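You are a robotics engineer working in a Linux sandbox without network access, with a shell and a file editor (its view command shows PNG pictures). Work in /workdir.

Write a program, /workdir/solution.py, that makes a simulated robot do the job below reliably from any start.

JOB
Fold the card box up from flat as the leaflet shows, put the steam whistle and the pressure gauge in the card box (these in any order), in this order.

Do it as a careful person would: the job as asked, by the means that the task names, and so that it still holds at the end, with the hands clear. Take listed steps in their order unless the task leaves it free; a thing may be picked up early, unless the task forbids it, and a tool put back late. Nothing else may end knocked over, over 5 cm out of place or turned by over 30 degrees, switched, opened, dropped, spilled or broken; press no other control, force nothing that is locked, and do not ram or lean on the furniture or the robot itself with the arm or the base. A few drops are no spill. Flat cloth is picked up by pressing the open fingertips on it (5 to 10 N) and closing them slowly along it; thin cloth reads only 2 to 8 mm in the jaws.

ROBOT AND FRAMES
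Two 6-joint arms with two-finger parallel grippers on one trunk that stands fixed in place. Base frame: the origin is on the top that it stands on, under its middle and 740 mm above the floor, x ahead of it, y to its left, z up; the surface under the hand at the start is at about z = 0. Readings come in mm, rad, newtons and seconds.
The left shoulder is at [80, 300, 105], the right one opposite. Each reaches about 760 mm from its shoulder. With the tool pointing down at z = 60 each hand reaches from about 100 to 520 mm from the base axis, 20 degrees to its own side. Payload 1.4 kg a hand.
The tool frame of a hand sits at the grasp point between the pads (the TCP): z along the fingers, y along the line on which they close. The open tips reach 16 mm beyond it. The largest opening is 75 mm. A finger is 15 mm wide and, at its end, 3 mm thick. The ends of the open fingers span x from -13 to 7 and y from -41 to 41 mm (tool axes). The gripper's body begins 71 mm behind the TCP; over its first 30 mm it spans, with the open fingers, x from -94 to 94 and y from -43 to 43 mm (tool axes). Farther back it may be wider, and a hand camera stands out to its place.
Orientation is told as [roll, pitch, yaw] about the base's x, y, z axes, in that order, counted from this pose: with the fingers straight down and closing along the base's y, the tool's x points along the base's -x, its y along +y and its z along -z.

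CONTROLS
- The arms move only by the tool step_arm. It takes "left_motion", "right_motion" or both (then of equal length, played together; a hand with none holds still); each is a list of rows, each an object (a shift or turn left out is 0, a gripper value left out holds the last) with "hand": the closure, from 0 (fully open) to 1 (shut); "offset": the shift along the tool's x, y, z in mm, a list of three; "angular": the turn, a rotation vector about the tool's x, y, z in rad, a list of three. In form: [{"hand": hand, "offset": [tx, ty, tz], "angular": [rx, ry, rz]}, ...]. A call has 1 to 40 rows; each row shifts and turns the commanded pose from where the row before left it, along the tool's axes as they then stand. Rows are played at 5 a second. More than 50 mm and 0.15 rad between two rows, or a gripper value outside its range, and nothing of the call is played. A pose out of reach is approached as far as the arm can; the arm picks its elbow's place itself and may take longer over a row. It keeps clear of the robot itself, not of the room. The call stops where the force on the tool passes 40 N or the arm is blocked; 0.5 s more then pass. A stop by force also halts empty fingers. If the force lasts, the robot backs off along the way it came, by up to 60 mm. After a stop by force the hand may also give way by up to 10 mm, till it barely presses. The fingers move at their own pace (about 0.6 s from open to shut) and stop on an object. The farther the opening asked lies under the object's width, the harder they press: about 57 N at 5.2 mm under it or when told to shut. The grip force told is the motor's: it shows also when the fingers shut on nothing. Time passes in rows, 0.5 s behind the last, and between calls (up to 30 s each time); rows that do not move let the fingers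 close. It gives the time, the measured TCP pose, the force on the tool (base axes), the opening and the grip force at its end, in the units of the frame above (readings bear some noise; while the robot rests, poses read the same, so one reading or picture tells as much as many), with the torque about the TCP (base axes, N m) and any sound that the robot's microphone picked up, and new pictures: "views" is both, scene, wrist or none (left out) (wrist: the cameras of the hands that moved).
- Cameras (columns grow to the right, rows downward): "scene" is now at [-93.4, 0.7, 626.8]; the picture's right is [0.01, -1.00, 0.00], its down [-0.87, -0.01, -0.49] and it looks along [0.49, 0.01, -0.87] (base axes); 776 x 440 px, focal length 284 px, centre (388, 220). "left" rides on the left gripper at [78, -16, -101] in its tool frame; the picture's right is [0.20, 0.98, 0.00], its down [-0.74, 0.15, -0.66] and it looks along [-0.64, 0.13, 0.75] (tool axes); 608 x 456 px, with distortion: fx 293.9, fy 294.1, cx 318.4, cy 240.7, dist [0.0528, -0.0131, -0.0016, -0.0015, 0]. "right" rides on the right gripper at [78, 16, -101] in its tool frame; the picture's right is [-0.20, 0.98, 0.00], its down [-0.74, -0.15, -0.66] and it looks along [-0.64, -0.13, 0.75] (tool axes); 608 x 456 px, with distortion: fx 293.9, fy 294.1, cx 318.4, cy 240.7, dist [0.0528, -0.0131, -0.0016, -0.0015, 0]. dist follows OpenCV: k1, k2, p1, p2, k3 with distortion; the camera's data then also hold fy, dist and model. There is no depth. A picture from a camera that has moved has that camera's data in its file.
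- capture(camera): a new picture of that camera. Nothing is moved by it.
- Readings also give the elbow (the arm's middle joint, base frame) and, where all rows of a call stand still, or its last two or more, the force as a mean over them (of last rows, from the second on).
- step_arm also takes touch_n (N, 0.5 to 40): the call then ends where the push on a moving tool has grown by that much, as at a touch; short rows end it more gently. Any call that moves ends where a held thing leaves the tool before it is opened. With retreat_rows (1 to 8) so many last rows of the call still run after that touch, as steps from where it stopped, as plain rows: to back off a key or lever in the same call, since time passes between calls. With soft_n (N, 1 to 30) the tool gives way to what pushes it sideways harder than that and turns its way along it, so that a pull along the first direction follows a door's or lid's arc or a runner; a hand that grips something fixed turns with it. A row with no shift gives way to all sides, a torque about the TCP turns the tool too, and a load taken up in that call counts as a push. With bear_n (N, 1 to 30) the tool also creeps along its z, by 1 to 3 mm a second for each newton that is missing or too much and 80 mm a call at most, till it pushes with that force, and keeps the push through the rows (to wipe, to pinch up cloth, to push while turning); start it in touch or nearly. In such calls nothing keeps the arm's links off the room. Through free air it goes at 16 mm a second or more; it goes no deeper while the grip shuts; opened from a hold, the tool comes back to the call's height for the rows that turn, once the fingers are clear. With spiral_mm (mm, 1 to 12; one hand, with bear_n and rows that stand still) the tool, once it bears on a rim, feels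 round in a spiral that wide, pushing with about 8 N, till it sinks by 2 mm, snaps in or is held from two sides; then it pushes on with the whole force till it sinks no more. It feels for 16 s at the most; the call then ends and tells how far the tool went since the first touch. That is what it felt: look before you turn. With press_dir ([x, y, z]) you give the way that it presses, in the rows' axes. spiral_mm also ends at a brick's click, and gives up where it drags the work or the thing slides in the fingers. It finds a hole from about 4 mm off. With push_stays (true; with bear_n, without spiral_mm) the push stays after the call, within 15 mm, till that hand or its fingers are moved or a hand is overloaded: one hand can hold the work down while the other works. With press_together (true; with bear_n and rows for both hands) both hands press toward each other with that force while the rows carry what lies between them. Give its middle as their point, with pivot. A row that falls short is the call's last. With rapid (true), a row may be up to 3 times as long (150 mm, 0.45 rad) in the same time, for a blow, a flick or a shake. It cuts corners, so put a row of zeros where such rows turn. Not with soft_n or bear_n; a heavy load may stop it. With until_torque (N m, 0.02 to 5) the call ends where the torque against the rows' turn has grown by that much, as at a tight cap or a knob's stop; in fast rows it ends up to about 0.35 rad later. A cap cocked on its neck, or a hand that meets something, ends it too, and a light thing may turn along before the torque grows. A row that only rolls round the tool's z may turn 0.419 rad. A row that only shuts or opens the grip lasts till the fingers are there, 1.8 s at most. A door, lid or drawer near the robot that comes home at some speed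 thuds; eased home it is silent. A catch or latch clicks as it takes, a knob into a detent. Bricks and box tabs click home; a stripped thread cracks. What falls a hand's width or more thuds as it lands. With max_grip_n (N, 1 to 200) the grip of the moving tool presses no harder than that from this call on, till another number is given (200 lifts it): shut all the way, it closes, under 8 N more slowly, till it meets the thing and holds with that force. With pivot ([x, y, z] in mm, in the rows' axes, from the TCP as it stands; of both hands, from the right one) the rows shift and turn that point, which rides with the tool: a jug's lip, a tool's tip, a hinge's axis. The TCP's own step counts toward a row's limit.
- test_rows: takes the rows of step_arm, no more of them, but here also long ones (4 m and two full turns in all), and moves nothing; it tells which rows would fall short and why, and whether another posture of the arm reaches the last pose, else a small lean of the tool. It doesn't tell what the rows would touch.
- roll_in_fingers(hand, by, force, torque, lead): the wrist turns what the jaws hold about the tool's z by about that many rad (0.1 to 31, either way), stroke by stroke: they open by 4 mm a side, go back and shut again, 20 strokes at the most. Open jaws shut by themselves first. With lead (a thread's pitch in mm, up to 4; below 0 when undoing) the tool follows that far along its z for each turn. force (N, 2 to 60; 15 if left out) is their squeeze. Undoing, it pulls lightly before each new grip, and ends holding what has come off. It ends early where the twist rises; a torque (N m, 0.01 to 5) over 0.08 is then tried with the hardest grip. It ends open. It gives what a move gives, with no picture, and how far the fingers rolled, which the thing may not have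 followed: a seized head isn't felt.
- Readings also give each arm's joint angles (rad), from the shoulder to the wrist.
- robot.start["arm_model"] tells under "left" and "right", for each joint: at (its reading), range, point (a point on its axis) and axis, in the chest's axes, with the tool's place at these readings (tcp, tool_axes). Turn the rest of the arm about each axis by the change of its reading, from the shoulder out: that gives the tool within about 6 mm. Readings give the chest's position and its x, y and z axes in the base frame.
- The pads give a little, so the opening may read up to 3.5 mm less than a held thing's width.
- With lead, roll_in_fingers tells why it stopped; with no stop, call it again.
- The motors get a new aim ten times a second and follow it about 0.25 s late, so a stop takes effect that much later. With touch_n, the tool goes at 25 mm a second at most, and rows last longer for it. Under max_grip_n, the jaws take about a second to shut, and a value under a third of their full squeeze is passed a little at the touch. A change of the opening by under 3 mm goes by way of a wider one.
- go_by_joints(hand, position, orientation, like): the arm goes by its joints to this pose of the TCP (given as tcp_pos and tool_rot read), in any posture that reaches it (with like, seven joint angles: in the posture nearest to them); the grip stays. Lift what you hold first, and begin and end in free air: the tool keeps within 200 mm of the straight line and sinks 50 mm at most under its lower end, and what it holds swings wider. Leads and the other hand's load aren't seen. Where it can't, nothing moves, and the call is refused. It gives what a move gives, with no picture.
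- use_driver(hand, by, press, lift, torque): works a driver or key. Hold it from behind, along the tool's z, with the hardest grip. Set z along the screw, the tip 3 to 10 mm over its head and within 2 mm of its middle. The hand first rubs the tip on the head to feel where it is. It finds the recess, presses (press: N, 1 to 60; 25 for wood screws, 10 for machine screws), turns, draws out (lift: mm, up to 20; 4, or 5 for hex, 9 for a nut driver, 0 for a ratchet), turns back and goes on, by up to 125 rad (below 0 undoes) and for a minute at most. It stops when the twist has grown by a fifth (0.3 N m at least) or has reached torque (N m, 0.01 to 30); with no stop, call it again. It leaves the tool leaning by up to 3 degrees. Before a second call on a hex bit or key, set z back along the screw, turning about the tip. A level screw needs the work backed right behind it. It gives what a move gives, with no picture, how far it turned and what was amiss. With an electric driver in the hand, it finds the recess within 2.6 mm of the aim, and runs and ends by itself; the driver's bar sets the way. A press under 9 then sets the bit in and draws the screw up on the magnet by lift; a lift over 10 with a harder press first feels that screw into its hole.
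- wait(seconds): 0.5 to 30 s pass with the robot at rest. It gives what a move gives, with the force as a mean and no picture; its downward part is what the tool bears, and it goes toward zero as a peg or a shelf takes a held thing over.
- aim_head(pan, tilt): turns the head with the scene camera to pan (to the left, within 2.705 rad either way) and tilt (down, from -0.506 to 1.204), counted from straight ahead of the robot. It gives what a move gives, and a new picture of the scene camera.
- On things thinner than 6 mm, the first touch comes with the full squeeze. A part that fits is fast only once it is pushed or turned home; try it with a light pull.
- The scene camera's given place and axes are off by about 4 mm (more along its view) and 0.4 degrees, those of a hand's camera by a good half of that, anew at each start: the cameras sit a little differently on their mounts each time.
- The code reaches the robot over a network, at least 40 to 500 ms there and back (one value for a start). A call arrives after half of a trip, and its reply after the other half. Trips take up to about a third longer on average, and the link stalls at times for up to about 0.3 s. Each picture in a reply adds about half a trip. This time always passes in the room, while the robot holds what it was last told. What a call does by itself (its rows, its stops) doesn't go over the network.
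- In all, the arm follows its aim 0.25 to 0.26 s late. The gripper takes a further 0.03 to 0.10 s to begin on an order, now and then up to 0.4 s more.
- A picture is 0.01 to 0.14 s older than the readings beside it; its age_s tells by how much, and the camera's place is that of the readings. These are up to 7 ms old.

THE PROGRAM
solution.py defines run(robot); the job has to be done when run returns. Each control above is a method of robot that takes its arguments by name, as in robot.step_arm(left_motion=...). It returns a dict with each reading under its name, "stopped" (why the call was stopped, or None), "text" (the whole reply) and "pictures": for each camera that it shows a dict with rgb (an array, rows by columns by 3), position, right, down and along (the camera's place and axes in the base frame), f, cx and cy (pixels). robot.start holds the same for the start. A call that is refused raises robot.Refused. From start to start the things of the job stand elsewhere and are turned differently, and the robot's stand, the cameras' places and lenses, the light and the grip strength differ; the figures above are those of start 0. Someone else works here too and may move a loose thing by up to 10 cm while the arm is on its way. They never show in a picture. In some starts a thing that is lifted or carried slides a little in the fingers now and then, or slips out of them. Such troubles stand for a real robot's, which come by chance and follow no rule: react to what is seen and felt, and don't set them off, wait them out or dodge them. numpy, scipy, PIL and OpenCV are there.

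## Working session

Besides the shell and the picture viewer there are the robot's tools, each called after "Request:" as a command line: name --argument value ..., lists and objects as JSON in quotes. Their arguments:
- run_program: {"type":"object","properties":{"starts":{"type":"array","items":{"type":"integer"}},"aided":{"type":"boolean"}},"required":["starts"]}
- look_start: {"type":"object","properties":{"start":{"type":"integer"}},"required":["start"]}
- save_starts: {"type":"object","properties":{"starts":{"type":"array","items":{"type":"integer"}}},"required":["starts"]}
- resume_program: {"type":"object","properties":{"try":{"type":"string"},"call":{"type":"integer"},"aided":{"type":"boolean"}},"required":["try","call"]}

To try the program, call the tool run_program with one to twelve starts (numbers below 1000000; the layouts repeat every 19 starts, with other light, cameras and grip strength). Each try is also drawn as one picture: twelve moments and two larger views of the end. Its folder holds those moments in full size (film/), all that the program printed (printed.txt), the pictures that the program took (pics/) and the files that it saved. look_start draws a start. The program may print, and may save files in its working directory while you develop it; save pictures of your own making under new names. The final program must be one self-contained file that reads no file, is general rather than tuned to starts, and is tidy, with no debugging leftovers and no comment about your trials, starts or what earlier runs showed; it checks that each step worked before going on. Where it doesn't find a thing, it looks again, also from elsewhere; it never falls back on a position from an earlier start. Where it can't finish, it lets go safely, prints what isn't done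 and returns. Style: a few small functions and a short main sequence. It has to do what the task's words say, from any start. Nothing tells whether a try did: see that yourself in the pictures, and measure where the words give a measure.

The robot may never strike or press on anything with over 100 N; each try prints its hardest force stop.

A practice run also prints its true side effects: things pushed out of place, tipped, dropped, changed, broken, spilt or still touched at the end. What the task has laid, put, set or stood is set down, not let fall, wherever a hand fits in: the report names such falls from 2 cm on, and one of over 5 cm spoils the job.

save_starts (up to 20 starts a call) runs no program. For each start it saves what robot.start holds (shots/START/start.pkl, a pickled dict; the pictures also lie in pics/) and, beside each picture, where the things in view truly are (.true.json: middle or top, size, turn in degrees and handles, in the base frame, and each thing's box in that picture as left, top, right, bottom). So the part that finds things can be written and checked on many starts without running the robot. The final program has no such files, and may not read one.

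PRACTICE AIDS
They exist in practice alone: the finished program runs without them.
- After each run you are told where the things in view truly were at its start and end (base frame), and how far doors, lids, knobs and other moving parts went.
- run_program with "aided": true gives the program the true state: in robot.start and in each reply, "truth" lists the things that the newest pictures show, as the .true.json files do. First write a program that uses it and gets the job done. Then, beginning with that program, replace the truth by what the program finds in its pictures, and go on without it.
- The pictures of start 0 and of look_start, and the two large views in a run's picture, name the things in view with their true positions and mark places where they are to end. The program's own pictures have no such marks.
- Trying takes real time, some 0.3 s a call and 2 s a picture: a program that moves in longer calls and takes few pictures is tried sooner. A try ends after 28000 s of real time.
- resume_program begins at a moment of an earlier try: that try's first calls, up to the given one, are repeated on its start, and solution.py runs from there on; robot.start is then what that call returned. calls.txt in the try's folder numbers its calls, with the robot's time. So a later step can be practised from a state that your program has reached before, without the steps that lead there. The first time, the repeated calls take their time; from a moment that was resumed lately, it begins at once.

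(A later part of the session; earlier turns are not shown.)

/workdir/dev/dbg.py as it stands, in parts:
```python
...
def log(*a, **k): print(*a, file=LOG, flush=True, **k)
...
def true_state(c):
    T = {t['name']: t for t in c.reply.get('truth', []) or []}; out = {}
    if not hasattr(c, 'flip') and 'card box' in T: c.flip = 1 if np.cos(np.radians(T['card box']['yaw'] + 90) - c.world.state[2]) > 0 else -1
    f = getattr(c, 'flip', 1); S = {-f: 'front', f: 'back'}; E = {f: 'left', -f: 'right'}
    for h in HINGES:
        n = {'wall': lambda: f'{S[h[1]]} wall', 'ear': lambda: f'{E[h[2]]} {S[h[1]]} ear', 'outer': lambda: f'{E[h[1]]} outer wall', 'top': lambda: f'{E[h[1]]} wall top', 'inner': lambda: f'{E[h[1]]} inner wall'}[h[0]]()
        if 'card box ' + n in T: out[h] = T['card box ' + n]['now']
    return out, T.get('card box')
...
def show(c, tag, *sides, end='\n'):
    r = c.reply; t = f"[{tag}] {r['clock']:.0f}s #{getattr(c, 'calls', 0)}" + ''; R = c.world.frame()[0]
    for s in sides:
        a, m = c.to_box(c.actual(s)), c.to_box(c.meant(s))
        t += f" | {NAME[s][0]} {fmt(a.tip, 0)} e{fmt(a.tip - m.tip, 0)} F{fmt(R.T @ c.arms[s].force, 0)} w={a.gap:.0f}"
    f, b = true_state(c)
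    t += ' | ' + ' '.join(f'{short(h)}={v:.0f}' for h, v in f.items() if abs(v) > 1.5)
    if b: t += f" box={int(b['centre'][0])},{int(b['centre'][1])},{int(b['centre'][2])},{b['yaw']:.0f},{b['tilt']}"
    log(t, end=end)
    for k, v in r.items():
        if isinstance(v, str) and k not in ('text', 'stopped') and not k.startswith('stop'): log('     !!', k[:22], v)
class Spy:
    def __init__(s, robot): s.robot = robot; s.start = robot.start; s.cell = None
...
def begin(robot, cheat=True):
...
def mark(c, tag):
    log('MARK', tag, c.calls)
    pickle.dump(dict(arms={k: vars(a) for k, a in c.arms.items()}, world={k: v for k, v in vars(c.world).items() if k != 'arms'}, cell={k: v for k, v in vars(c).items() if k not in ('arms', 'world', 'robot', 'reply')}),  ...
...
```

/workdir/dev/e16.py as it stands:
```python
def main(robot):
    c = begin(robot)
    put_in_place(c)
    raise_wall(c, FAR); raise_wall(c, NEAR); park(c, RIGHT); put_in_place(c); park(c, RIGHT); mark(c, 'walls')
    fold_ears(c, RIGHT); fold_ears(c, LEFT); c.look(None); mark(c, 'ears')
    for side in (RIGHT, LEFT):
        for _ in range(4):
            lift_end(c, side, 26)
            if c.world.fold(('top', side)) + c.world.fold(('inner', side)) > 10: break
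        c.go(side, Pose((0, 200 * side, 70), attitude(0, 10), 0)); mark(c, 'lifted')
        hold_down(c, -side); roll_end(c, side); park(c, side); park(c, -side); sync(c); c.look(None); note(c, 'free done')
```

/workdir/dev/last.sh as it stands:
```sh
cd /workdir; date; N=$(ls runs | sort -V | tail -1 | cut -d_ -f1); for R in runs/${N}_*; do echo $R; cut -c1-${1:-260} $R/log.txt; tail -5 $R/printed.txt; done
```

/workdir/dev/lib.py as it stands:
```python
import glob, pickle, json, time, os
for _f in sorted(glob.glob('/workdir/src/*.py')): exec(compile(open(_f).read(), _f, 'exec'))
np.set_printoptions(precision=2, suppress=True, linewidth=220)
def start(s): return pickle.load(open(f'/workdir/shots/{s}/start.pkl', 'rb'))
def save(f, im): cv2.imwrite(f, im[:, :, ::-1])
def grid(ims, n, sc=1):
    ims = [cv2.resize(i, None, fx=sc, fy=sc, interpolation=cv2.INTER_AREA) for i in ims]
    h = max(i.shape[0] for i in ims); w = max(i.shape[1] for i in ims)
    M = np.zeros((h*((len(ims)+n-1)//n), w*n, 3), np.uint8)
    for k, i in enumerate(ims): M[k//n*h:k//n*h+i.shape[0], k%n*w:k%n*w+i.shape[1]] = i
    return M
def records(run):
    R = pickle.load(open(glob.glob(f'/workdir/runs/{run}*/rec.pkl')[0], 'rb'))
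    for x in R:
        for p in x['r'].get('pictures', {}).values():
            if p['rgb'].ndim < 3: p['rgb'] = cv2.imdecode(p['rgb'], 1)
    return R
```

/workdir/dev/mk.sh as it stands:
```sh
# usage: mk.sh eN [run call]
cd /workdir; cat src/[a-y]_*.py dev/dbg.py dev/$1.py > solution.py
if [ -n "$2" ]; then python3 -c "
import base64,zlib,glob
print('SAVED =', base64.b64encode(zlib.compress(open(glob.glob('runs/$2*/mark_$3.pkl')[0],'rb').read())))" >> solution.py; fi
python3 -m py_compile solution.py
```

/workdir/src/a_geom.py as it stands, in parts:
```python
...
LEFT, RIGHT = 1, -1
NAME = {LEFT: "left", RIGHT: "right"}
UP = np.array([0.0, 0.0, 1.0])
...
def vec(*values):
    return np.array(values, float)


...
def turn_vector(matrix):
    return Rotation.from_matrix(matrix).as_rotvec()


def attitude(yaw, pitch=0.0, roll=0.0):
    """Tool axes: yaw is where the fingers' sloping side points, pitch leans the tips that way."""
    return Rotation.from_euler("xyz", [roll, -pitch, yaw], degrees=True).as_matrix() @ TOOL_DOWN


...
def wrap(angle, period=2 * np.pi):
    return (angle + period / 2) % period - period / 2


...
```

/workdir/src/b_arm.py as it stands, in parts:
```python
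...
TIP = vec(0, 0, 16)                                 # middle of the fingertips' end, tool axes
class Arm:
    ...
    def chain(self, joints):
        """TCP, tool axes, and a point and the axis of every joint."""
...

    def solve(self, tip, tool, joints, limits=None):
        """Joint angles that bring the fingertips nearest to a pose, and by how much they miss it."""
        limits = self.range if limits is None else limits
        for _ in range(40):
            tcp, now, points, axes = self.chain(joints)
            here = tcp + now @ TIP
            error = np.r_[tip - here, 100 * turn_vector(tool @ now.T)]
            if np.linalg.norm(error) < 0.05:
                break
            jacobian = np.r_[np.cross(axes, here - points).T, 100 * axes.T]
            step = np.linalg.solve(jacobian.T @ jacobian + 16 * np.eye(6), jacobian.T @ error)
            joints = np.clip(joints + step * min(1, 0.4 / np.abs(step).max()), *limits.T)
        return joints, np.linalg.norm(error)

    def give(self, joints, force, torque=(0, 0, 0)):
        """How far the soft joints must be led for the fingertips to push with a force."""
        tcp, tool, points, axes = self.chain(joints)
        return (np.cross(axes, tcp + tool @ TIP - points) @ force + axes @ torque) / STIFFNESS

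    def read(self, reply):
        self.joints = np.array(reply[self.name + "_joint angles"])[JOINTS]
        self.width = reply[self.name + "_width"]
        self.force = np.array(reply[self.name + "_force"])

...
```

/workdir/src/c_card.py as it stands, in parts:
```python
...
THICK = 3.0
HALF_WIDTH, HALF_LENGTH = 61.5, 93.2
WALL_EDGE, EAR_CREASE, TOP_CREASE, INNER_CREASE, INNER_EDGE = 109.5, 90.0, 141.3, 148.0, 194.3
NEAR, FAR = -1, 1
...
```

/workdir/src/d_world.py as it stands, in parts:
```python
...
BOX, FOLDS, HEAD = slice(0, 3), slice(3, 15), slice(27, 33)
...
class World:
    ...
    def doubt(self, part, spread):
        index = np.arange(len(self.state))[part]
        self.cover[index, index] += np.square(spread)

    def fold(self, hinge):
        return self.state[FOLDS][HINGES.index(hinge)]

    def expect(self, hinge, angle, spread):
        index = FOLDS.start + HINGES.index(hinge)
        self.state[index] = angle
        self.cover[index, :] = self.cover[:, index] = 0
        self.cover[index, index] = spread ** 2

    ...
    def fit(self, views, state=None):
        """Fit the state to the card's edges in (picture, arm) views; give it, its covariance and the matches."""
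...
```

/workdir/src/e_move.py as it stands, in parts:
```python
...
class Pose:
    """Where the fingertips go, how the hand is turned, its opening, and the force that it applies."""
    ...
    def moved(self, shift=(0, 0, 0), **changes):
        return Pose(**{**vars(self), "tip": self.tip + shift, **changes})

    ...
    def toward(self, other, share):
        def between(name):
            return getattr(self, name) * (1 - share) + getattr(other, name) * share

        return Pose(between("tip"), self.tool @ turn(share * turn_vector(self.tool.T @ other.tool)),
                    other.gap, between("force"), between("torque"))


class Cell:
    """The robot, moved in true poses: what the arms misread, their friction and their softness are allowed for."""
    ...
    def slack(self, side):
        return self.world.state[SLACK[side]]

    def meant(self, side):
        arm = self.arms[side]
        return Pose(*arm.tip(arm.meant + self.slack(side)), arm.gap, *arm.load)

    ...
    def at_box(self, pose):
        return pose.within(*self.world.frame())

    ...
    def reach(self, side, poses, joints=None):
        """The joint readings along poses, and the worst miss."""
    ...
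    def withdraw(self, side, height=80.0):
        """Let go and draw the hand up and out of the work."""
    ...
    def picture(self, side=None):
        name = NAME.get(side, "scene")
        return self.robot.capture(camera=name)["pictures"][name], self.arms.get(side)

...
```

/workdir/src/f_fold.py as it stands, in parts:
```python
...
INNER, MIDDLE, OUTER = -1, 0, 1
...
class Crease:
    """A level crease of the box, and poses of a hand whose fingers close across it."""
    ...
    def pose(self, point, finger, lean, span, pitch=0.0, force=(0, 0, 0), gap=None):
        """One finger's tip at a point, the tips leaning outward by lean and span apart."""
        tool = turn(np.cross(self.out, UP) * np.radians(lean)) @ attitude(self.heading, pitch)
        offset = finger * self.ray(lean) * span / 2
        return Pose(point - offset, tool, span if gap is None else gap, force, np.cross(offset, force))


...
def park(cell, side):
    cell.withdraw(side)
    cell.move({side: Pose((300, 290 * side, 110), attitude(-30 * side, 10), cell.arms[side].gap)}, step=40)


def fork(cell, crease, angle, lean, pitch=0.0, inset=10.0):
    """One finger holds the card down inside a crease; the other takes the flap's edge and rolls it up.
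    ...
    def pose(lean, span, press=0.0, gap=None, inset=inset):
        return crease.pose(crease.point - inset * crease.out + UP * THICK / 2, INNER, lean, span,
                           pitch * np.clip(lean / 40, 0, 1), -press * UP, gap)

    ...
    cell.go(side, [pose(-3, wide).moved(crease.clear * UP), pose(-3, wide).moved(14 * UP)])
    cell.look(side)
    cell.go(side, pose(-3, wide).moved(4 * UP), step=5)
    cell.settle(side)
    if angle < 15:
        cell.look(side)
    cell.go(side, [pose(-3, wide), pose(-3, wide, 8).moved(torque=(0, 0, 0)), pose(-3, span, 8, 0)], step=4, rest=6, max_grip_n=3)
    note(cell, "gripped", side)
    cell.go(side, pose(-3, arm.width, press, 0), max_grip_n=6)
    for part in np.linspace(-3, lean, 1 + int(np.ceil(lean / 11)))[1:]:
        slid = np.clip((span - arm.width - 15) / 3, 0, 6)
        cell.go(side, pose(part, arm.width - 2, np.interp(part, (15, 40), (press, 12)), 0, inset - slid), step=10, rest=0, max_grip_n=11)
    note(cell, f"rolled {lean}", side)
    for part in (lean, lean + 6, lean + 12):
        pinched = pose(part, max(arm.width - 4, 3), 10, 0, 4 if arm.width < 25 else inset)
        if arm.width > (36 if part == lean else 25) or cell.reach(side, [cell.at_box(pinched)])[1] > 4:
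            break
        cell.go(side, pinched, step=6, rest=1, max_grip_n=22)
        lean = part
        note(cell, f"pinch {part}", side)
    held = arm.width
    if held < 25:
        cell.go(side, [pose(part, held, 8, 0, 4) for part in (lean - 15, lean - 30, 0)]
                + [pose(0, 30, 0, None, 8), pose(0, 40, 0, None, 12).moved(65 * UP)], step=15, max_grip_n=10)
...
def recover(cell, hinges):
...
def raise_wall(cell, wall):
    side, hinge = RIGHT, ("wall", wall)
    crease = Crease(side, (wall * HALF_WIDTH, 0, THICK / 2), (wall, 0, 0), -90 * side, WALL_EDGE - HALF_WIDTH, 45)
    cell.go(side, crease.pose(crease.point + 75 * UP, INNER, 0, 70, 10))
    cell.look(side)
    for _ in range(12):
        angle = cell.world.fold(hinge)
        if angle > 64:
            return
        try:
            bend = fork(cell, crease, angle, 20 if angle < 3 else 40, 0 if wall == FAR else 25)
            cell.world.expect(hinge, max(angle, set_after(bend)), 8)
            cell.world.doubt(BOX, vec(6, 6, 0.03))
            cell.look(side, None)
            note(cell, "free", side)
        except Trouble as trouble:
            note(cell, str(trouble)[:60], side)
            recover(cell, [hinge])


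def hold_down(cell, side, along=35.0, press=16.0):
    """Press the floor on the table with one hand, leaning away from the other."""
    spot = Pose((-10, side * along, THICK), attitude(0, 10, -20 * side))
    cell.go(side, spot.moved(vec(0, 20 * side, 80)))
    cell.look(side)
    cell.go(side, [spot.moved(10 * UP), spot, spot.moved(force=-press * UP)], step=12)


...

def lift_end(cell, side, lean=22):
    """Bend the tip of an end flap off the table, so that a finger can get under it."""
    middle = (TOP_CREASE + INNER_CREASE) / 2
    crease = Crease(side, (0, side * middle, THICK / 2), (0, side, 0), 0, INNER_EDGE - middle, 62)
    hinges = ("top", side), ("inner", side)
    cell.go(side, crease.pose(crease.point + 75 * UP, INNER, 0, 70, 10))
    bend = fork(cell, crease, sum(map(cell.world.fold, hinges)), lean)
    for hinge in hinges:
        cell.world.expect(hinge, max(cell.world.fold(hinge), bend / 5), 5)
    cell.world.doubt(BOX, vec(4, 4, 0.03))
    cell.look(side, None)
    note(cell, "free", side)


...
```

```bash
sh /workdir/dev/last.sh 230 | grep -v -e 'pinch 4' -e 'ear 70' -e 'ear 105' -e gripped | sed -e 's/| [lr] ([^)]*) e([^)]*) F([^)]*,[12][0-9]) w=0//' -e 's/ EST.*//'
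```

```text
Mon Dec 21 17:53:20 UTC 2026
runs/024_start0
[free slid] 16s #15 | l (7,104,83) e(-1,0,-1) F(0,-1,-0) w=0 | r (-38,-84,83) e(1,-1,-1) F(-0,0,-0) w=0 |  box=269,-6,2,-85,0
[rolled 20] 33s #26 | r (70,-4,5) e(-5,-4,-7) F(-0,-1,17) w=33 | F=3 box=271,-5,2,-86,0
[pinch 20] 35s #27 | r (62,-3,-0) e(-3,-3,-8) F(0,-1,4) w=0 | F=3 box=277,-3,2,-86,0
[pinch 26] 36s #28 | r (61,-3,0) e(2,-3,-4) F(2,0,8) w=0 | F=3 box=277,-3,2,-86,0
[pinch 32] 37s #29 | r (61,-5,-0) e(2,-5,-4) F(3,0,8) w=0 | F=3 box=277,-3,2,-86,0
[free] 41s #32 | r (65,1,63) e(-0,-1,-5) F(-1,-1,0) w=40 | F=3 box=272,-3,2,-86,0
[rolled 20] 54s #42 | r (-75,1,9) e(1,1,-3) F(-1,-1,21) w=37 | N=4 F=3 box=270,-3,2,-86,0
[free] 58s #45 | r (-86,2,48) e(-0,1,-1) F(-0,-1,-1) w=70 | N=4 F=3 box=272,-3,2,-85,0
[rolled 20] 72s #56 | r (-81,2,12) e(-4,2,-0) F(-3,-1,21) w=53 | N=32 F=3 box=271,-3,2,-86,0
[free] 75s #59 | r (-85,2,49) e(0,2,0) F(-1,-2,-0) w=70 | N=11 F=3 box=272,-3,2,-86,0
[rolled 40] 92s #72 | r (-78,4,20) e(-9,4,2) F(-4,1,11) w=43 | N=60 F=3 box=271,-3,2,-85,0
[free] 96s #75 | r (-95,-5,59) e(-0,0,1) F(-1,-2,-1) w=70 | N=26 F=3 box=276,-4,2,-85,0
[rolled 40] 112s #87 | r (-77,7,16) e(-11,7,3) F(-4,2,10) w=34 | N=86 F=3 box=279,-3,2,-85,0
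[free] 120s #92 | r (-79,-2,72) e(0,-0,-2) F(0,-0,-1) w=40 | N=71 F=3 box=284,-5,2,-85,0
[free slid] 138s #110 | l (-13,100,82) e(1,1,-1) F(-1,1,-2) w=0 | r (-29,-94,82) e(0,-0,-1) F(0,-0,-0) w=0 | N=71 F=3 box=270,-1,2,-89,0
MARK walls 112
[ear 35] 157s #119 | r (-54,-133,20) e(-7,-3,-4) F(-2,-1,-2) w=0  | N=74 F=3 enr=25 box=270,-1,2,-89,0
[ear 140] 163s #122 | r (-40,-72,22) e(-0,-4,-2) F(-0,-2,2) w=0  | N=73 F=3 enr=132 box=270,-1,2,-89,0
[free ear] 167s #125 | r (-35,-113,89) e(-0,-0,-1) F(1,0,-0) w=0 | N=68 F=3 enr=68 box=270,-2,2,-89,0
EXC Trouble("a pose is out of the right arm's reach") [('run', 943), ('main', 954), ('fold_ears', 843), ('fold_ear', 826), ('go', 576), ('move', 570)] fold_ears(c, RIGHT); fold_ears(c, LEFT); c.look(None); mark(c, 'ears')
```

```bash
cd /workdir
python3 - <<'E'
s=open('src/f_fold.py').read()
s=s.replace('''0, inset - slid), step=10, rest=0, max_grip_n=11)
''','''0, inset - slid), step=10, rest=0, max_grip_n=11)
        if angle < 20 and arm.width < span - 17:
            cell.withdraw(side, crease.clear + 10)
            return angle
''')
s=s.replace("        if arm.width > (36 if part == lean else 25) or","        if angle < 20 or arm.width > (38 if part == lean else 25) or")
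open('src/f_fold.py','w').write(s)
s=open('dev/dbg.py').read()
s+='''def aided_looks():
    def look(c, *sides):
        views = [c.picture(side) for side in sides]
        if c.reply.get('truth'):
            for h, v in true_state(c)[0].items():
                if abs(v - c.world.fold(h)) > 3: c.world.expect(h, v, 2)
            b = true_state(c)[1]
            if b and np.hypot(*(c.world.state[:2] - b['centre'][:2])) > 12:
                c.world.state[BOX] = *b['centre'][:2], wrap(np.radians(b['yaw'] + 90), np.pi); c.world.doubt(BOX, vec(3, 3, .02))
        state, cover, matched, expected = c.world.fit(views)
        if matched.sum() >= 25 and matched.sum() > 0.5 * expected.sum():
            c.world.state, c.world.cover = state, cover
            return True
        log('  look failed', sides, matched.sum(), expected.sum())
    Cell.look = look
'''
open('dev/dbg.py','w').write(s)
E
sed -i 's/    c = begin(robot)/    c = begin(robot); aided_looks()/' dev/e16.py; sh dev/mk.sh e16
```

```text
(no output)
```

Request:
run_program --starts '[0]' --aided true

```text
start 0: the program ran to its end; ended at 149 s after 137 calls; force stops 0; side effects: kit box is still touched; picture: runs/025_start0/film.png
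truly, at the start (base frame, mm): card box middle [286.0, -50.0, 2.0], turned -73.0 degrees; steam whistle middle [429.0, 269.0, 14.0], turned 179.0 degrees; card box inside top [290.0, -49.0, 3.0], turned -73.0 degrees; pressure gauge middle [302.0, -314.0, 12.0], turned -52.0 degrees; card box right inner wall middle [335.0, -214.0, 2.0], turned to 0.0 degrees (shut 90.0, open 0.0); card box right wall top middle [327.0, -189.0, 2.0], turned to 0.0 degrees (shut 90.0, open 0.0); card box right outer wall middle [319.0, -162.0, 2.0], turned to 0.0 degrees (shut 90.0, open 0.0); card box right back ear middle [400.0, -138.0, 2.0], turned to 0.0 degrees (shut 90.0, open 0.0); card box right front ear middle [238.0, -186.0, 2.0], turned to 0.0 degrees (shut 90.0, open 0.0); card box left back ear middle [333.0, 86.0, 2.0], turned to 0.0 degrees (shut 90.0, open 0.0); card box left inner wall middle [237.0, 115.0, 2.0], turned to 0.0 degrees (shut 90.0, open 0.0); card box left wall top middle [244.0, 89.0, 2.0], turned to 0.0 degrees (shut 90.0, open 0.0); card box back wall middle [368.0, -25.0, 2.0], turned to 0.0 degrees (shut 90.0, open 0.0); card box left outer wall middle [252.0, 63.0, 2.0], turned to 0.0 degrees (shut 90.0, open 0.0); card box front wall middle [204.0, -74.0, 2.0], turned to 0.0 degrees (shut 90.0, open 0.0); box leaflet middle [605.0, 37.0, 133.0], turned -88.0 degrees
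truly, at the end (base frame, mm): card box middle [269.0, -3.0, 2.0], turned -87.0 degrees; steam whistle middle [429.0, 269.0, 14.0], turned 179.0 degrees; card box inside top [273.0, -3.0, 3.0], turned -87.0 degrees; pressure gauge middle [302.0, -314.0, 12.0], turned -52.0 degrees; card box right front ear middle [226.0, -106.0, 33.0], turned to 66.9 degrees (shut 90.0, open 0.0); card box front wall middle [198.0, -7.0, 24.0], turned to 65.6 degrees (shut 90.0, open 0.0); card box left outer wall middle [263.0, 114.0, 2.0], turned to 0.0 degrees (shut 90.0, open 0.0); card box left front ear middle [192.0, 109.0, 22.0], turned to -0.1 degrees (shut 90.0, open 0.0); card box right outer wall middle [275.0, -121.0, 2.0], turned to 0.0 degrees (shut 90.0, open 0.0); card box left wall top middle [261.0, 141.0, 2.0], turned to 0.2 degrees (shut 90.0, open 0.0); card box right wall top middle [277.0, -148.0, 2.0], turned to 0.2 degrees (shut 90.0, open 0.0); card box back wall middle [355.0, 1.0, 2.0], turned to 0.3 degrees (shut 90.0, open 0.0); card box right inner wall middle [278.0, -175.0, 2.0], turned to 0.0 degrees (shut 90.0, open 0.0); card box left back ear middle [347.0, 118.0, 2.0], turned to 0.1 degrees (shut 90.0, open 0.0); card box left inner wall middle [260.0, 168.0, 2.0], turned to 0.0 degrees (shut 90.0, open 0.0); card box right back ear middle [359.0, -116.0, 2.0], turned to 0.0 degrees (shut 90.0, open 0.0)
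truly, parts that move: card box right inner wall turns from 90 (shut) to 0 (open) degrees: 0 at the start, 0 to 0.1 on the way, 0 at the end; card box right wall top turns from 90 (shut) to 0 (open) degrees: 0 at the start, 0 to 0.2 on the way, 0.2 at the end; card box right outer wall turns from 90 (shut) to 0 (open) degrees: 0 at the start, 0 to 0.3 on the way, 0 at the end; card box right back ear turns from 90 (shut) to 0 (open) degrees: 0 at the start, 0 to 0.1 on the way, 0 at the end; card box right front ear turns from 90 (shut) to 0 (open) degrees: 0 at the start, -0.1 to 130.1 on the way, 66.9 at the end; card box left back ear turns from 90 (shut) to 0 (open) degrees: 0 at the start, 0 to 0.1 on the way, 0.1 at the end; card box left inner wall turns from 90 (shut) to 0 (open) degrees: 0 at the start, 0 to 0 on the way, 0 at the end; card box left wall top turns from 90 (shut) to 0 (open) degrees: 0 at the start, 0 to 0.2 on the way, 0.2 at the end
```

```bash
sh /workdir/dev/last.sh 230 | grep -v -e 'pinch 4' -e 'ear 70' -e 'ear 105' -e 'ear 140' -e gripped -e rolled | sed -e 's/| [lr] ([^)]*) e([^)]*) F([^)]*,[12][0-9]) w=0//' -e 's/ EST.*//' -e '/^.free/s/| [lr] ([^|]*//'
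```

```text
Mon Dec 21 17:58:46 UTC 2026
runs/025_start0
[free slid] 15s #15 | r (-38,-83,84) e(0,-1,-1) F(-0,0,-0) w=0 |  box=269,-6,2,-86,0
[free] 35s #29 |  box=271,-5,2,-86,0
[a pose is out of the right arm's reach] 35s #29 | r (66,-3,56) e(0,-1,-3) F(-0,1,-1) w=53 |  box=271,-5,2,-86,0
[free recovered] 38s #33 |  box=271,-5,2,-86,0
[a pose is out of the right arm's reach] 38s #33 | r (66,-4,78) e(0,-1,-3) F(-1,-1,-1) w=72 |  box=271,-5,2,-86,0
[free recovered] 38s #36 |  box=271,-5,2,-86,0
[a pose is out of the right arm's reach] 38s #36 | r (66,-4,78) e(0,-1,-3) F(-1,-1,-1) w=72 |  box=271,-5,2,-86,0
[free recovered] 38s #39 |  box=271,-5,2,-86,0
[a pose is out of the right arm's reach] 38s #39 | r (66,-4,78) e(0,-1,-3) F(-1,-1,-1) w=72 |  box=271,-5,2,-86,0
[free recovered] 38s #42 |  box=271,-5,2,-86,0
[a pose is out of the right arm's reach] 38s #42 | r (66,-4,78) e(0,-1,-3) F(-1,-1,-1) w=72 |  box=271,-5,2,-86,0
[free recovered] 38s #45 |  box=271,-5,2,-86,0
[a pose is out of the right arm's reach] 38s #45 | r (66,-4,78) e(0,-1,-3) F(-1,-1,-1) w=72 |  box=271,-5,2,-86,0
[free recovered] 38s #48 |  box=271,-5,2,-86,0
[a pose is out of the right arm's reach] 38s #48 | r (66,-4,78) e(0,-1,-3) F(-1,-1,-1) w=72 |  box=271,-5,2,-86,0
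[free recovered] 38s #51 |  box=271,-5,2,-86,0
[a pose is out of the right arm's reach] 38s #51 | r (66,-4,78) e(0,-1,-3) F(-1,-1,-1) w=72 |  box=271,-5,2,-86,0
[free recovered] 38s #54 |  box=271,-5,2,-86,0
[a pose is out of the right arm's reach] 38s #54 | r (66,-4,78) e(0,-1,-3) F(-1,-1,-1) w=72 |  box=271,-5,2,-86,0
[free recovered] 38s #57 |  box=271,-5,2,-86,0
[a pose is out of the right arm's reach] 38s #57 | r (66,-4,78) e(0,-1,-3) F(-1,-1,-1) w=72 |  box=271,-5,2,-86,0
[free recovered] 38s #60 |  box=271,-5,2,-86,0
[a pose is out of the right arm's reach] 38s #60 | r (66,-4,78) e(0,-1,-3) F(-1,-1,-1) w=72 |  box=271,-5,2,-86,0
[free recovered] 38s #63 |  box=271,-5,2,-86,0
[free] 63s #76 | N=7 box=271,-5,2,-85,0
[free] 83s #92 | N=22 box=276,-6,2,-85,0
[free] 105s #107 | N=68 box=279,-5,2,-83,0
[free slid] 120s #122 | r (-28,-92,84) e(1,-1,-0) F(-1,-0,-1) w=0 | N=67 box=269,-3,2,-87,0
MARK walls 124
[ear 35] 139s #131 | r (-56,-136,22) e(-6,-4,-3) F(-2,-1,-1) w=0  | N=70 enr=22 box=269,-3,2,-87,0
[free ear] 149s #137 | N=66 enr=67 box=269,-3,2,-87,0
EXC Trouble("a pose is out of the right arm's reach") [('run', 946), ('main', 972), ('fold_ears', 846), ('fold_ear', 829), ('go', 576), ('move', 570)] fold_ears(c, RIGHT); fold_ears(c, LEFT); c.look(None); mark(c, 'ears')
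```

```bash
cd /workdir; sed -n 2,7p runs/025_start0/log.txt; cat > /tmp/t1.py <<'E'
exec(open('/workdir/dev/lib.py').read())
def note(*a): pass
R=records('025'); x=R[28]
class Rb: start=start(0)
c=Cell(Rb)
for k in NAME: vars(c.arms[k]).update(x['arms'][k])
c.world.state=x['state']; print(np.degrees(c.slack(RIGHT)), c.meant(RIGHT).tip, np.degrees(c.arms[RIGHT].meant))
def go(side,p,**k):
    a=c.meant(side); b=c.at_box(p[0] if isinstance(p,list) else p); print(b.tip)
    for k in range(1,5):
        path,m=c.reach(side,[a.toward(b,k/4)]); print(m,np.degrees(path))
    raise SystemExit
c.go=go
fork(c,Crease(RIGHT, (HALF_WIDTH, 0, THICK / 2), (1, 0, 0), 90, 48, 45),0,20)
E
python3 /tmp/t1.py
```

```text
[gripped] 27s #23 | r (82,1,2) e(1,1,0) F(0,-1,7) w=56 |  box=271,-5,2,-86,0
[free] 35s #29 | r (66,-3,56) e(0,-1,-3) F(-0,1,-1) w=53 |  box=271,-5,2,-86,0 EST  (274,-5) 5
[a pose is out of the right arm's reach] 35s #29 | r (66,-3,56) e(0,-1,-3) F(-0,1,-1) w=53 |  box=271,-5,2,-86,0
[free recovered] 38s #33 |  box=271,-5,2,-86,0 EST  (274,-5) 4
[a pose is out of the right arm's reach] 38s #33 | r (66,-4,78) e(0,-1,-3) F(-1,-1,-1) w=72 |  box=271,-5,2,-86,0
[free recovered] 38s #36 |  box=271,-5,2,-86,0 EST  (274,-5) 4
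[ 1.65 -3.07  5.19 -5.93  1.19  2.84] [339.67  -3.91  56.  ] [ 46.2   33.71  71.46  71.74  81.56 -49.  ]
[355.86   1.66  46.25]
0.002451139354535177 [[ 46.5   37.23  66.61  75.32  82.87 -49.  ]]
0.015347790052426119 [[ 46.78  40.92  61.4   79.1   84.17 -48.96]]
0.0007216590811703676 [[ 47.05  44.88  55.67  83.14  85.45 -48.88]]
9.041077854918342 [[ 47.31  49.16  49.22  85.71  86.72 -48.77]]
```

```bash
cd /workdir
python3 - <<'E'
s=open('src/b_arm.py').read()
a=s.index('    def solve('); b=s.index('    def give(')
s=s[:a]+'''    def solve(self, tip, tool, joints, limits):
        """Joint angles for a pose of the fingertips, and the miss. At a joint's limit the tool's attitude yields."""
        for _ in range(30):
            tcp, now, points, axes = self.chain(joints)
            here = tcp + now @ TIP
            error = np.r_[tip - here, turn_vector(tool @ now.T)]
            jacobian, free = np.r_[np.cross(axes, here - points).T, axes.T], np.ones(6, bool)
            for weight in (vec(1, 1, 1, 100, 100, 100), vec(1, 1, 1, 30, 30, 30)):
                scaled = jacobian * free * weight[:, None]
                step = np.linalg.solve(scaled.T @ scaled + 9 * np.eye(6), scaled.T @ (error * weight))
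                free &= np.where(step > 0, joints < limits[:, 1], joints > limits[:, 0])
                if free.all():
                    break
            if np.abs(step).max() < 2e-4:
                break
            joints = np.clip(joints + step * min(1, 0.4 / np.abs(step).max()), *limits.T)
        return joints, np.linalg.norm(error * vec(1, 1, 1, 30, 30, 30))

'''+s[b:]
open('src/b_arm.py','w').write(s)
s=open('src/f_fold.py').read()
s=s.replace("    cell.go(side, pose(-3, arm.width, press, 0), max_grip_n=6)\n","""    firm = pose(-3, arm.width, press, 0)
    cell.go(side, firm.moved(torque=firm.torque / 3), max_grip_n=6, rest=0)
    cell.go(side, firm.moved(torque=firm.torque / 3), max_grip_n=11, rest=2)
""")
s=s.replace("pitch * np.clip(lean / 40, 0, 1), -press","np.interp(lean, (0, 40), (min(pitch, 6), pitch)), -press")
s=s.replace("0 if wall == FAR else 25)","6 if wall == FAR else 25)").replace("cell.at_box(pinched)])[1] > 4","cell.at_box(pinched)])[1] > 2")
open('src/f_fold.py','w').write(s)
E
cat > dev/view.sh <<'E'
sh /workdir/dev/last.sh 230 | grep -v -e 'pinch 4' -e 'ear 70' -e 'ear 105' -e 'ear 140' -e gripped -e rolled | sed -e 's/| [lr] ([^)]*) e([^)]*) F([^)]*,[12][0-9]) w=0//' -e 's/ EST.*//' -e '/^.free/s/| [lr] ([^|]*//' | awk '{k=$0; gsub(/[0-9]+s #[0-9]+/,"",k); if (!(k in seen)) print; seen[k]=1}'
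E
sh dev/mk.sh e16
```

```text
(no output)
```

Request:
run_program --starts '[0]' --aided true

```text
start 0: the program ran to its end; ended at 336 s after 246 calls; force stops 0; side effects: none; picture: runs/026_start0/film.png
truly, at the start (base frame, mm): card box middle [286.0, -50.0, 2.0], turned -73.0 degrees; steam whistle middle [429.0, 269.0, 14.0], turned 179.0 degrees; card box inside top [290.0, -49.0, 3.0], turned -73.0 degrees; pressure gauge middle [302.0, -314.0, 12.0], turned -52.0 degrees; card box right inner wall middle [335.0, -214.0, 2.0], turned to 0.0 degrees (shut 90.0, open 0.0); card box right wall top middle [327.0, -189.0, 2.0], turned to 0.0 degrees (shut 90.0, open 0.0); card box right outer wall middle [319.0, -162.0, 2.0], turned to 0.0 degrees (shut 90.0, open 0.0); card box right back ear middle [400.0, -138.0, 2.0], turned to 0.0 degrees (shut 90.0, open 0.0); card box right front ear middle [238.0, -186.0, 2.0], turned to 0.0 degrees (shut 90.0, open 0.0); card box left back ear middle [333.0, 86.0, 2.0], turned to 0.0 degrees (shut 90.0, open 0.0); card box left inner wall middle [237.0, 115.0, 2.0], turned to 0.0 degrees (shut 90.0, open 0.0); card box left wall top middle [244.0, 89.0, 2.0], turned to 0.0 degrees (shut 90.0, open 0.0); card box back wall middle [368.0, -25.0, 2.0], turned to 0.0 degrees (shut 90.0, open 0.0); card box left outer wall middle [252.0, 63.0, 2.0], turned to 0.0 degrees (shut 90.0, open 0.0); card box front wall middle [204.0, -74.0, 2.0], turned to 0.0 degrees (shut 90.0, open 0.0); box leaflet middle [605.0, 37.0, 133.0], turned -88.0 degrees
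truly, at the end (base frame, mm): card box middle [262.0, -3.0, 2.0], turned -88.0 degrees; steam whistle middle [429.0, 269.0, 14.0], turned 179.0 degrees; card box inside top [266.0, -2.0, 3.0], turned -88.0 degrees; pressure gauge middle [302.0, -314.0, 12.0], turned -52.0 degrees; card box right wall top middle [268.0, -147.0, 2.0], turned to 0.7 degrees (shut 90.0, open 0.0); card box right inner wall middle [270.0, -174.0, 2.0], turned to -0.2 degrees (shut 90.0, open 0.0); card box right outer wall middle [267.0, -120.0, 2.0], turned to 0.0 degrees (shut 90.0, open 0.0); card box right front ear middle [221.0, -105.0, 31.0], turned to 66.8 degrees (shut 90.0, open 0.0); card box right back ear middle [310.0, -100.0, 31.0], turned to 70.3 degrees (shut 90.0, open 0.0); card box front wall middle [193.0, -6.0, 24.0], turned to 71.0 degrees (shut 90.0, open 0.0); card box back wall middle [331.0, 0.0, 25.0], turned to 72.9 degrees (shut 90.0, open 0.0); card box left inner wall middle [255.0, 169.0, 2.0], turned to 0.0 degrees (shut 90.0, open 0.0); card box left wall top middle [256.0, 142.0, 2.0], turned to 0.2 degrees (shut 90.0, open 0.0); card box left back ear middle [303.0, 101.0, 30.0], turned to 64.5 degrees (shut 90.0, open 0.0); card box left outer wall middle [257.0, 115.0, 2.0], turned to 0.1 degrees (shut 90.0, open 0.0); card box left front ear middle [212.0, 96.0, 31.0], turned to 67.2 degrees (shut 90.0, open 0.0)
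truly, parts that move: card box right inner wall turns from 90 (shut) to 0 (open) degrees: 0 at the start, -0.5 to 12 on the way, -0.2 at the end; card box right wall top turns from 90 (shut) to 0 (open) degrees: 0 at the start, 0 to 11.8 on the way, 0.7 at the end; card box right outer wall turns from 90 (shut) to 0 (open) degrees: 0 at the start, -0.2 to 0.6 on the way, 0 at the end; card box right back ear turns from 90 (shut) to 0 (open) degrees: 0 at the start, 0 to 129.9 on the way, 70.3 at the end; card box right front ear turns from 90 (shut) to 0 (open) degrees: 0 at the start, -5.9 to 130.9 on the way, 66.8 at the end; card box left back ear turns from 90 (shut) to 0 (open) degrees: 0 at the start, 0 to 126.2 on the way, 64.5 at the end; card box left inner wall turns from 90 (shut) to 0 (open) degrees: 0 at the start, 0 to 0.1 on the way, 0 at the end; card box left wall top turns from 90 (shut) to 0 (open) degrees: 0 at the start, 0 to 0.2 on the way, 0.2 at the end
```

```bash
sh /workdir/dev/view.sh
```

```text
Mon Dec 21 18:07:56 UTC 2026
runs/026_start0
[free slid] 15s #15 | r (-38,-83,84) e(0,-1,-1) F(-0,0,-0) w=0 |  box=269,-6,2,-86,0
[free] 36s #30 | F=2 box=272,-5,2,-86,0
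[free] 54s #45 | F=7 box=271,-4,2,-86,0
[free] 74s #62 | F=21 box=263,-4,2,-84,0
[free] 91s #75 | F=30 box=257,-2,2,-83,0
[free] 109s #89 | F=43 box=244,-1,2,-81,0
[pinch 52] 130s #105 | r (60,-3,5) e(2,-3,1) F(2,1,18) w=9 | F=128 box=243,-1,2,-80,0
[free] 135s #108 | F=72 box=242,0,2,-80,0
[free] 154s #123 | N=7 F=72 box=241,0,2,-80,0
[free] 177s #140 | N=23 F=72 box=246,0,2,-79,0
[pinch 52] 199s #156 | r (-58,5,9) e(0,5,5) F(-3,3,13) w=3 | N=138 F=71 enl=-6 enr=-6 box=245,0,2,-79,0
[free] 203s #159 | N=75 F=71 box=247,0,2,-79,0
[free slid] 223s #177 | r (11,-99,83) e(-0,-1,-1) F(-1,0,-1) w=0 | N=75 F=71 box=261,-2,2,-88,0
MARK walls 179
[ear 35] 242s #186 | r (-52,-135,20) e(-6,-4,-3) F(-1,-2,-0) w=0  | N=76 F=71 enr=24 box=261,-2,2,-88,0
[free ear] 252s #192 | N=73 F=71 enr=67 box=261,-2,2,-88,0
[ear 35] 258s #196 | r (55,-132,20) e(5,0,-4) F(3,-0,-0) w=0  | N=73 F=74 enr=67 efr=23 box=261,-2,2,-88,0
[free ear] 266s #202 | N=73 F=72 enr=67 efr=67 box=261,-2,2,-88,0
[ear 35] 287s #212 | l (-52,134,18) e(-6,4,-4) F(-2,1,-1) w=0  | N=76 F=72 enl=26 enr=67 efr=67 box=261,-2,2,-88,0
[free ear] 297s #218 | N=71 F=72 enl=67 enr=67 efr=67 box=261,-2,2,-88,0
[ear 35] 303s #222 | l (55,132,21) e(5,-1,-3) F(1,0,-1) w=0  | N=71 F=75 enl=67 efl=25 enr=67 efr=67 box=261,-2,2,-88,0
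[free ear] 311s #228 | N=71 F=71 enl=67 efl=65 enr=67 efr=67 box=261,-2,2,-88,0
MARK ears 232
EXC Trouble('stopped in row 2 (right hand): the held thing left the tool; the commanded pose is now the measured one') [('run', 952), ('main', 981), ('lift_end', 863), ('fork', 749), ('go', 580), ('move', 575), ('play', 596)] lift
```

```bash
cd /workdir
python3 - <<'E'
s=open('src/f_fold.py').read()
a=s.index('    for part in np.linspace(-3, lean, 1 + int(np.ceil(lean / 11)))'); b=s.index('    note(cell, f"rolled {lean}"')
s=s[:a]+'''    for parts in np.array_split(np.linspace(-3, lean, 5)[1:], 1 if angle < 15 else 4):
        slid, held = np.clip((span - arm.width - 15) / 3, 0, 6), arm.width
        cell.go(side, [pose(part, held - 1 - (part - parts[0]) / 7, np.interp(part, (15, 40), (press, 12)), 0, inset - slid)
                       for part in parts], step=14, rest=0, max_grip_n=11)
    if angle < 20 and arm.width < span - 20:
        cell.withdraw(side, crease.clear + 10)
        return angle
'''+s[b:]
a=s.index('def lift_end(')
s=s[:a]+'''def lift_end(cell, side):
    """Bend the tip of an end flap off the table, so that a finger can get under it."""
    middle = (TOP_CREASE + INNER_CREASE) / 2
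    crease = Crease(side, (0, side * middle, THICK / 2), (0, side, 0), 0, INNER_EDGE - middle, 62)
    hinges = ("top", side), ("inner", side)
    cell.go(side, crease.pose(crease.point + 75 * UP, INNER, 0, 70, 10))
    for _ in range(8):
        angle = sum(map(cell.world.fold, hinges))
        if angle > 7:
            return
        try:
            bend = fork(cell, crease, angle, 34, 5, 7)
            for hinge in hinges:
                cell.world.expect(hinge, max(cell.world.fold(hinge), bend / 8), 5)
            cell.world.doubt(BOX, vec(4, 4, 0.03))
            cell.look(side, None)
            note(cell, "free", side)
        except Trouble as trouble:
            note(cell, str(trouble)[:60], side)
            recover(cell, hinges)


def at_end(side, finger, out, height, lean, span, press=0.0, gap=None):
    """One fingertip at a distance out from an end's crease, the tips leaning toward the box."""
    across = vec(0, side * np.cos(np.radians(lean)), -np.sin(np.radians(lean)))
    return Pose(vec(-8, side * (HALF_LENGTH + out), height) - finger * across * span / 2, attitude(0, 0, -side * lean),
                span if gap is None else gap, -press * UP)


def raise_end(cell, side):
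    """Slide the lower finger under an end flap and swing the flap up."""
    def pose(out, height, lean=50, press=0.0):
        return at_end(side, OUTER, out, height, lean, 36, press)

    cell.go(side, [pose(115, 55, 20), pose(115, 20)])
    cell.look(side)
    cell.go(side, [pose(112, 2), pose(112, 2, press=3)], step=6)
    note(cell, "under", side)
    cell.go(side, pose(92, 2, press=2), step=5)
    note(cell, "in", side)
    cell.go(side, [pose(88, 14), pose(80, 36), pose(64, 60), pose(40, 78, 45), pose(8, 88, 40)], step=12)
    note(cell, "up", side)
    cell.go(side, [pose(35, 72), pose(62, 52), pose(100, 40), pose(110, 50)], step=20)
    for part, angle in (("outer", 35), ("top", 4), ("inner", 10)):
        cell.world.expect((part, side), angle, 8)
    cell.look(side, None)
    note(cell, "free", side)


def roll_end(cell, side):
    """Stand an end's outer wall up with one finger and roll its inner wall over with the other."""
    steps = [(24, 82, 54, 48), (-14, 80, 54, 56), (-38, 62, 42, 54), (-38, 43, 25, 44), (-28, 25, 6, 30),
             (-16, 18, 0, 18), (-8, 18, 0, 10, 0, 0)]
    cell.go(side, [at_end(side, INNER, 105, 52, 52, 40), at_end(side, INNER, 66, 56, 52, 40)], step=15)
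    for step in steps:
        cell.go(side, at_end(side, INNER, *step), step=8, rest=2, max_grip_n=200)
        note(cell, str(step[:2]), side)
    cell.picture(side)
    cell.go(side, [at_end(side, INNER, -16, height, 0, 26) for height in (18, 75)], step=15)
    note(cell, "free", side)
'''
open('src/f_fold.py','w').write(s)
s=open('dev/dbg.py').read()
s=s.replace("    for k, v in r.items():\n        if isinstance(v, str) and k not in ('text', 'stopped') and not k.startswith('stop'): log('     !!', k[:22], v)\n","")
s=s.replace("    log(t, end=end)","    t += ''.join(f' !!{k[:22]}:{v[:40]}' for k, v in r.items() if isinstance(v, str) and k not in ('text', 'stopped') and not k.startswith('stop'))\n    log(t, end=end)")
open('dev/dbg.py','w').write(s)
E
cat > dev/e17.py <<'E'
def main(robot):
    c = begin(robot); aided_looks(); c.look(None); note(c, 'free start')
    for side in (RIGHT, LEFT):
        lift_end(c, side)
        c.go(side, Pose((0, 200 * side, 70), attitude(0, 10), 36)); mark(c, 'lifted')
        hold_down(c, -side); raise_end(c, side); roll_end(c, side); park(c, side); park(c, -side); c.look(None); note(c, 'free done')
E
sh dev/mk.sh e17 026 232
```

```text
(no output)
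```

Request:
resume_program --try "026_start0" --call 232 --aided true

```text
start 0: the program ran to its end; ended at 383 s after 47 calls; force stops 1, the hardest at 40 N; side effects: kit box right side is still touched; kit box right inner is still touched; picture: runs/027_start0/film.png
truly, at the start (base frame, mm): card box middle [286.0, -50.0, 2.0], turned -73.0 degrees; steam whistle middle [429.0, 269.0, 14.0], turned 179.0 degrees; card box inside top [290.0, -49.0, 3.0], turned -73.0 degrees; pressure gauge middle [302.0, -314.0, 12.0], turned -52.0 degrees; card box right inner wall middle [335.0, -214.0, 2.0], turned to 0.0 degrees (shut 90.0, open 0.0); card box right wall top middle [327.0, -189.0, 2.0], turned to 0.0 degrees (shut 90.0, open 0.0); card box right outer wall middle [319.0, -162.0, 2.0], turned to 0.0 degrees (shut 90.0, open 0.0); card box right back ear middle [400.0, -138.0, 2.0], turned to 0.0 degrees (shut 90.0, open 0.0); card box right front ear middle [238.0, -186.0, 2.0], turned to 0.0 degrees (shut 90.0, open 0.0); card box left back ear middle [333.0, 86.0, 2.0], turned to 0.0 degrees (shut 90.0, open 0.0); card box left inner wall middle [237.0, 115.0, 2.0], turned to 0.0 degrees (shut 90.0, open 0.0); card box left wall top middle [244.0, 89.0, 2.0], turned to 0.0 degrees (shut 90.0, open 0.0); card box back wall middle [368.0, -25.0, 2.0], turned to 0.0 degrees (shut 90.0, open 0.0); card box left outer wall middle [252.0, 63.0, 2.0], turned to 0.0 degrees (shut 90.0, open 0.0); card box front wall middle [204.0, -74.0, 2.0], turned to 0.0 degrees (shut 90.0, open 0.0); box leaflet middle [605.0, 37.0, 133.0], turned -88.0 degrees
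truly, at the end (base frame, mm): card box middle [255.0, 10.0, 2.0], turned -87.0 degrees; steam whistle middle [429.0, 269.0, 14.0], turned 179.0 degrees; card box inside top [259.0, 10.0, 3.0], turned -87.0 degrees; pressure gauge middle [302.0, -314.0, 12.0], turned -52.0 degrees; card box right wall top middle [260.0, -76.0, 52.0], turned to 14.3 degrees (shut 90.0, open 0.0); card box right inner wall middle [259.0, -52.0, 58.0], turned to 63.2 degrees (shut 90.0, open 0.0); card box right outer wall middle [261.0, -81.0, 26.0], turned to 97.0 degrees (shut 90.0, open 0.0); card box right front ear middle [213.0, -75.0, 33.0], turned to 107.6 degrees (shut 90.0, open 0.0); card box right back ear middle [308.0, -69.0, 33.0], turned to 107.6 degrees (shut 90.0, open 0.0); card box front wall middle [184.0, 5.0, 24.0], turned to 65.4 degrees (shut 90.0, open 0.0); card box left front ear middle [201.0, 108.0, 32.0], turned to 65.7 degrees (shut 90.0, open 0.0); card box left outer wall middle [249.0, 127.0, 2.0], turned to 0.6 degrees (shut 90.0, open 0.0); card box left back ear middle [298.0, 113.0, 33.0], turned to 66.2 degrees (shut 90.0, open 0.0); card box back wall middle [327.0, 14.0, 24.0], turned to 65.4 degrees (shut 90.0, open 0.0); card box left wall top middle [247.0, 154.0, 2.0], turned to 0.2 degrees (shut 90.0, open 0.0); card box left inner wall middle [246.0, 181.0, 3.0], turned to 0.0 degrees (shut 90.0, open 0.0)
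truly, parts that move: card box right inner wall turns from 90 (shut) to 0 (open) degrees: 0 at the start, -0.6 to 63.2 on the way, 63.2 at the end; card box right wall top turns from 90 (shut) to 0 (open) degrees: 0 at the start, 0 to 20.5 on the way, 14.3 at the end; card box right outer wall turns from 90 (shut) to 0 (open) degrees: 0 at the start, -0.2 to 99.9 on the way, 97 at the end; card box right back ear turns from 90 (shut) to 0 (open) degrees: 0 at the start, -0.8 to 129 on the way, 107.6 at the end; card box right front ear turns from 90 (shut) to 0 (open) degrees: 0 at the start, -4.4 to 126.1 on the way, 107.6 at the end; card box left back ear turns from 90 (shut) to 0 (open) degrees: 0 at the start, -0.8 to 129.9 on the way, 66.2 at the end; card box left inner wall turns from 90 (shut) to 0 (open) degrees: 0 at the start, 0 to 0.1 on the way, 0 at the end; card box left wall top turns from 90 (shut) to 0 (open) degrees: 0 at the start, 0 to 0.3 on the way, 0.2 at the end
```

```bash
sh /workdir/dev/last.sh 230 | sed -e 's/ EST.*//'
```

```text
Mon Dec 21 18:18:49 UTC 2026
runs/027_start0
[free start] 316s #233 | N=71 F=73 enl=66 efl=67 enr=64 efr=66 box=258,-1,2,-87,0 !!taken:
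[gripped] 326s #241 | r (1,-169,2) e(1,-3,1) F(-0,-2,7) w=55 | N=71 F=73 enl=66 efl=67 enr=64 efr=66 box=258,-3,2,-87,0
[free] 334s #247 | r (3,-155,75) e(1,-1,1) F(-1,-0,-1) w=53 | N=71 F=75 enl=66 efl=66 enr=64 efr=66 ir=6 box=258,-3,2,-87,0
[gripped] 344s #255 | r (2,-168,2) e(2,-2,1) F(-1,-2,8) w=54 | N=71 F=75 enl=66 efl=66 enr=64 efr=66 ir=6 box=258,-4,2,-87,0
[rolled 34] 349s #258 | r (4,-163,22) e(4,-7,7) F(-2,-6,18) w=44 | N=71 F=75 enl=66 efl=66 enr=64 efr=99 tr=8 ir=39 box=258,-2,2,-87,0
[free] 353s #261 | r (1,-181,66) e(2,-0,1) F(1,1,0) w=70 | N=71 F=75 enl=66 efl=66 enr=64 efr=66 ir=14 box=256,7,2,-86,0
MARK lifted 262
[under] 365s #268 | r (-8,-195,15) e(0,-2,-1) F(-1,-3,5) w=36 | N=71 F=75 enl=66 efl=66 enr=64 efr=66 ir=14 box=256,7,2,-86,0
[in] 367s #269 | r (-3,-182,14) e(5,-9,-2) F(1,-6,4) w=36 | N=71 F=75 enl=66 efl=66 enr=64 efr=66 ir=14 box=256,7,2,-86,0
[up] 370s #270 | r (-6,-91,98) e(2,-4,-1) F(-1,-2,1) w=36 | N=66 F=68 enl=66 efl=66 enr=80 efr=81 or=70 tr=8 ir=28 box=256,7,2,-86,0
[free] 372s #273 | r (-5,-192,64) e(2,-1,1) F(-0,0,-0) w=36 | N=66 F=68 enl=66 efl=66 enr=65 efr=66 or=32 ir=17 box=256,7,2,-86,0
[(24, 82)] 377s #275 | r (-7,-135,59) e(1,-3,-4) F(3,-2,-1) w=48 | N=66 F=67 enl=66 efl=66 enr=77 efr=78 or=65 tr=4 ir=20 box=256,7,2,-86,0
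[(-14, 80)] 379s #276 | r (-7,-97,58) e(1,-1,0) F(1,-2,0) w=56 | N=66 F=67 enl=66 efl=66 enr=89 efr=89 or=88 tr=8 ir=26 box=256,7,2,-86,0
[(-38, 62)] 381s #277 | r (-7,-77,46) e(1,-2,2) F(-1,-3,2) w=53 | N=65 F=66 enl=66 efl=66 enr=110 efr=112 or=99 tr=20 ir=38 box=256,7,2,-86,0
[(-38, 43)] 382s #278 | r (-7,-77,46) e(1,-2,12) F(-1,-5,7) w=43 | N=66 F=66 enl=66 efl=66 enr=114 efr=114 or=100 tr=19 ir=55 box=256,7,2,-86,0
EXC Trouble('stopped in row 2 (left hand): the force on the tool passed its limit at 40 N (the readings are from after the stop); the commanded pose is now the measured one') [('run', 976), ('main', 1003), ('roll_end', 913), ('go'
```

```bash
cd /workdir; ls runs/027_start0/film; tail -4 runs/027_start0/calls.txt
```

```text
00_0s.png
01_24s.png
02_46s.png
03_77s.png
04_99s.png
05_126s.png
06_158s.png
07_200s.png
08_251s.png
09_316s.png
10_353s.png
11_383s.png
276 378.9 s step_arm
277 380.7 s step_arm
278 382.5 s step_arm
279 383.3 s step_arm
```

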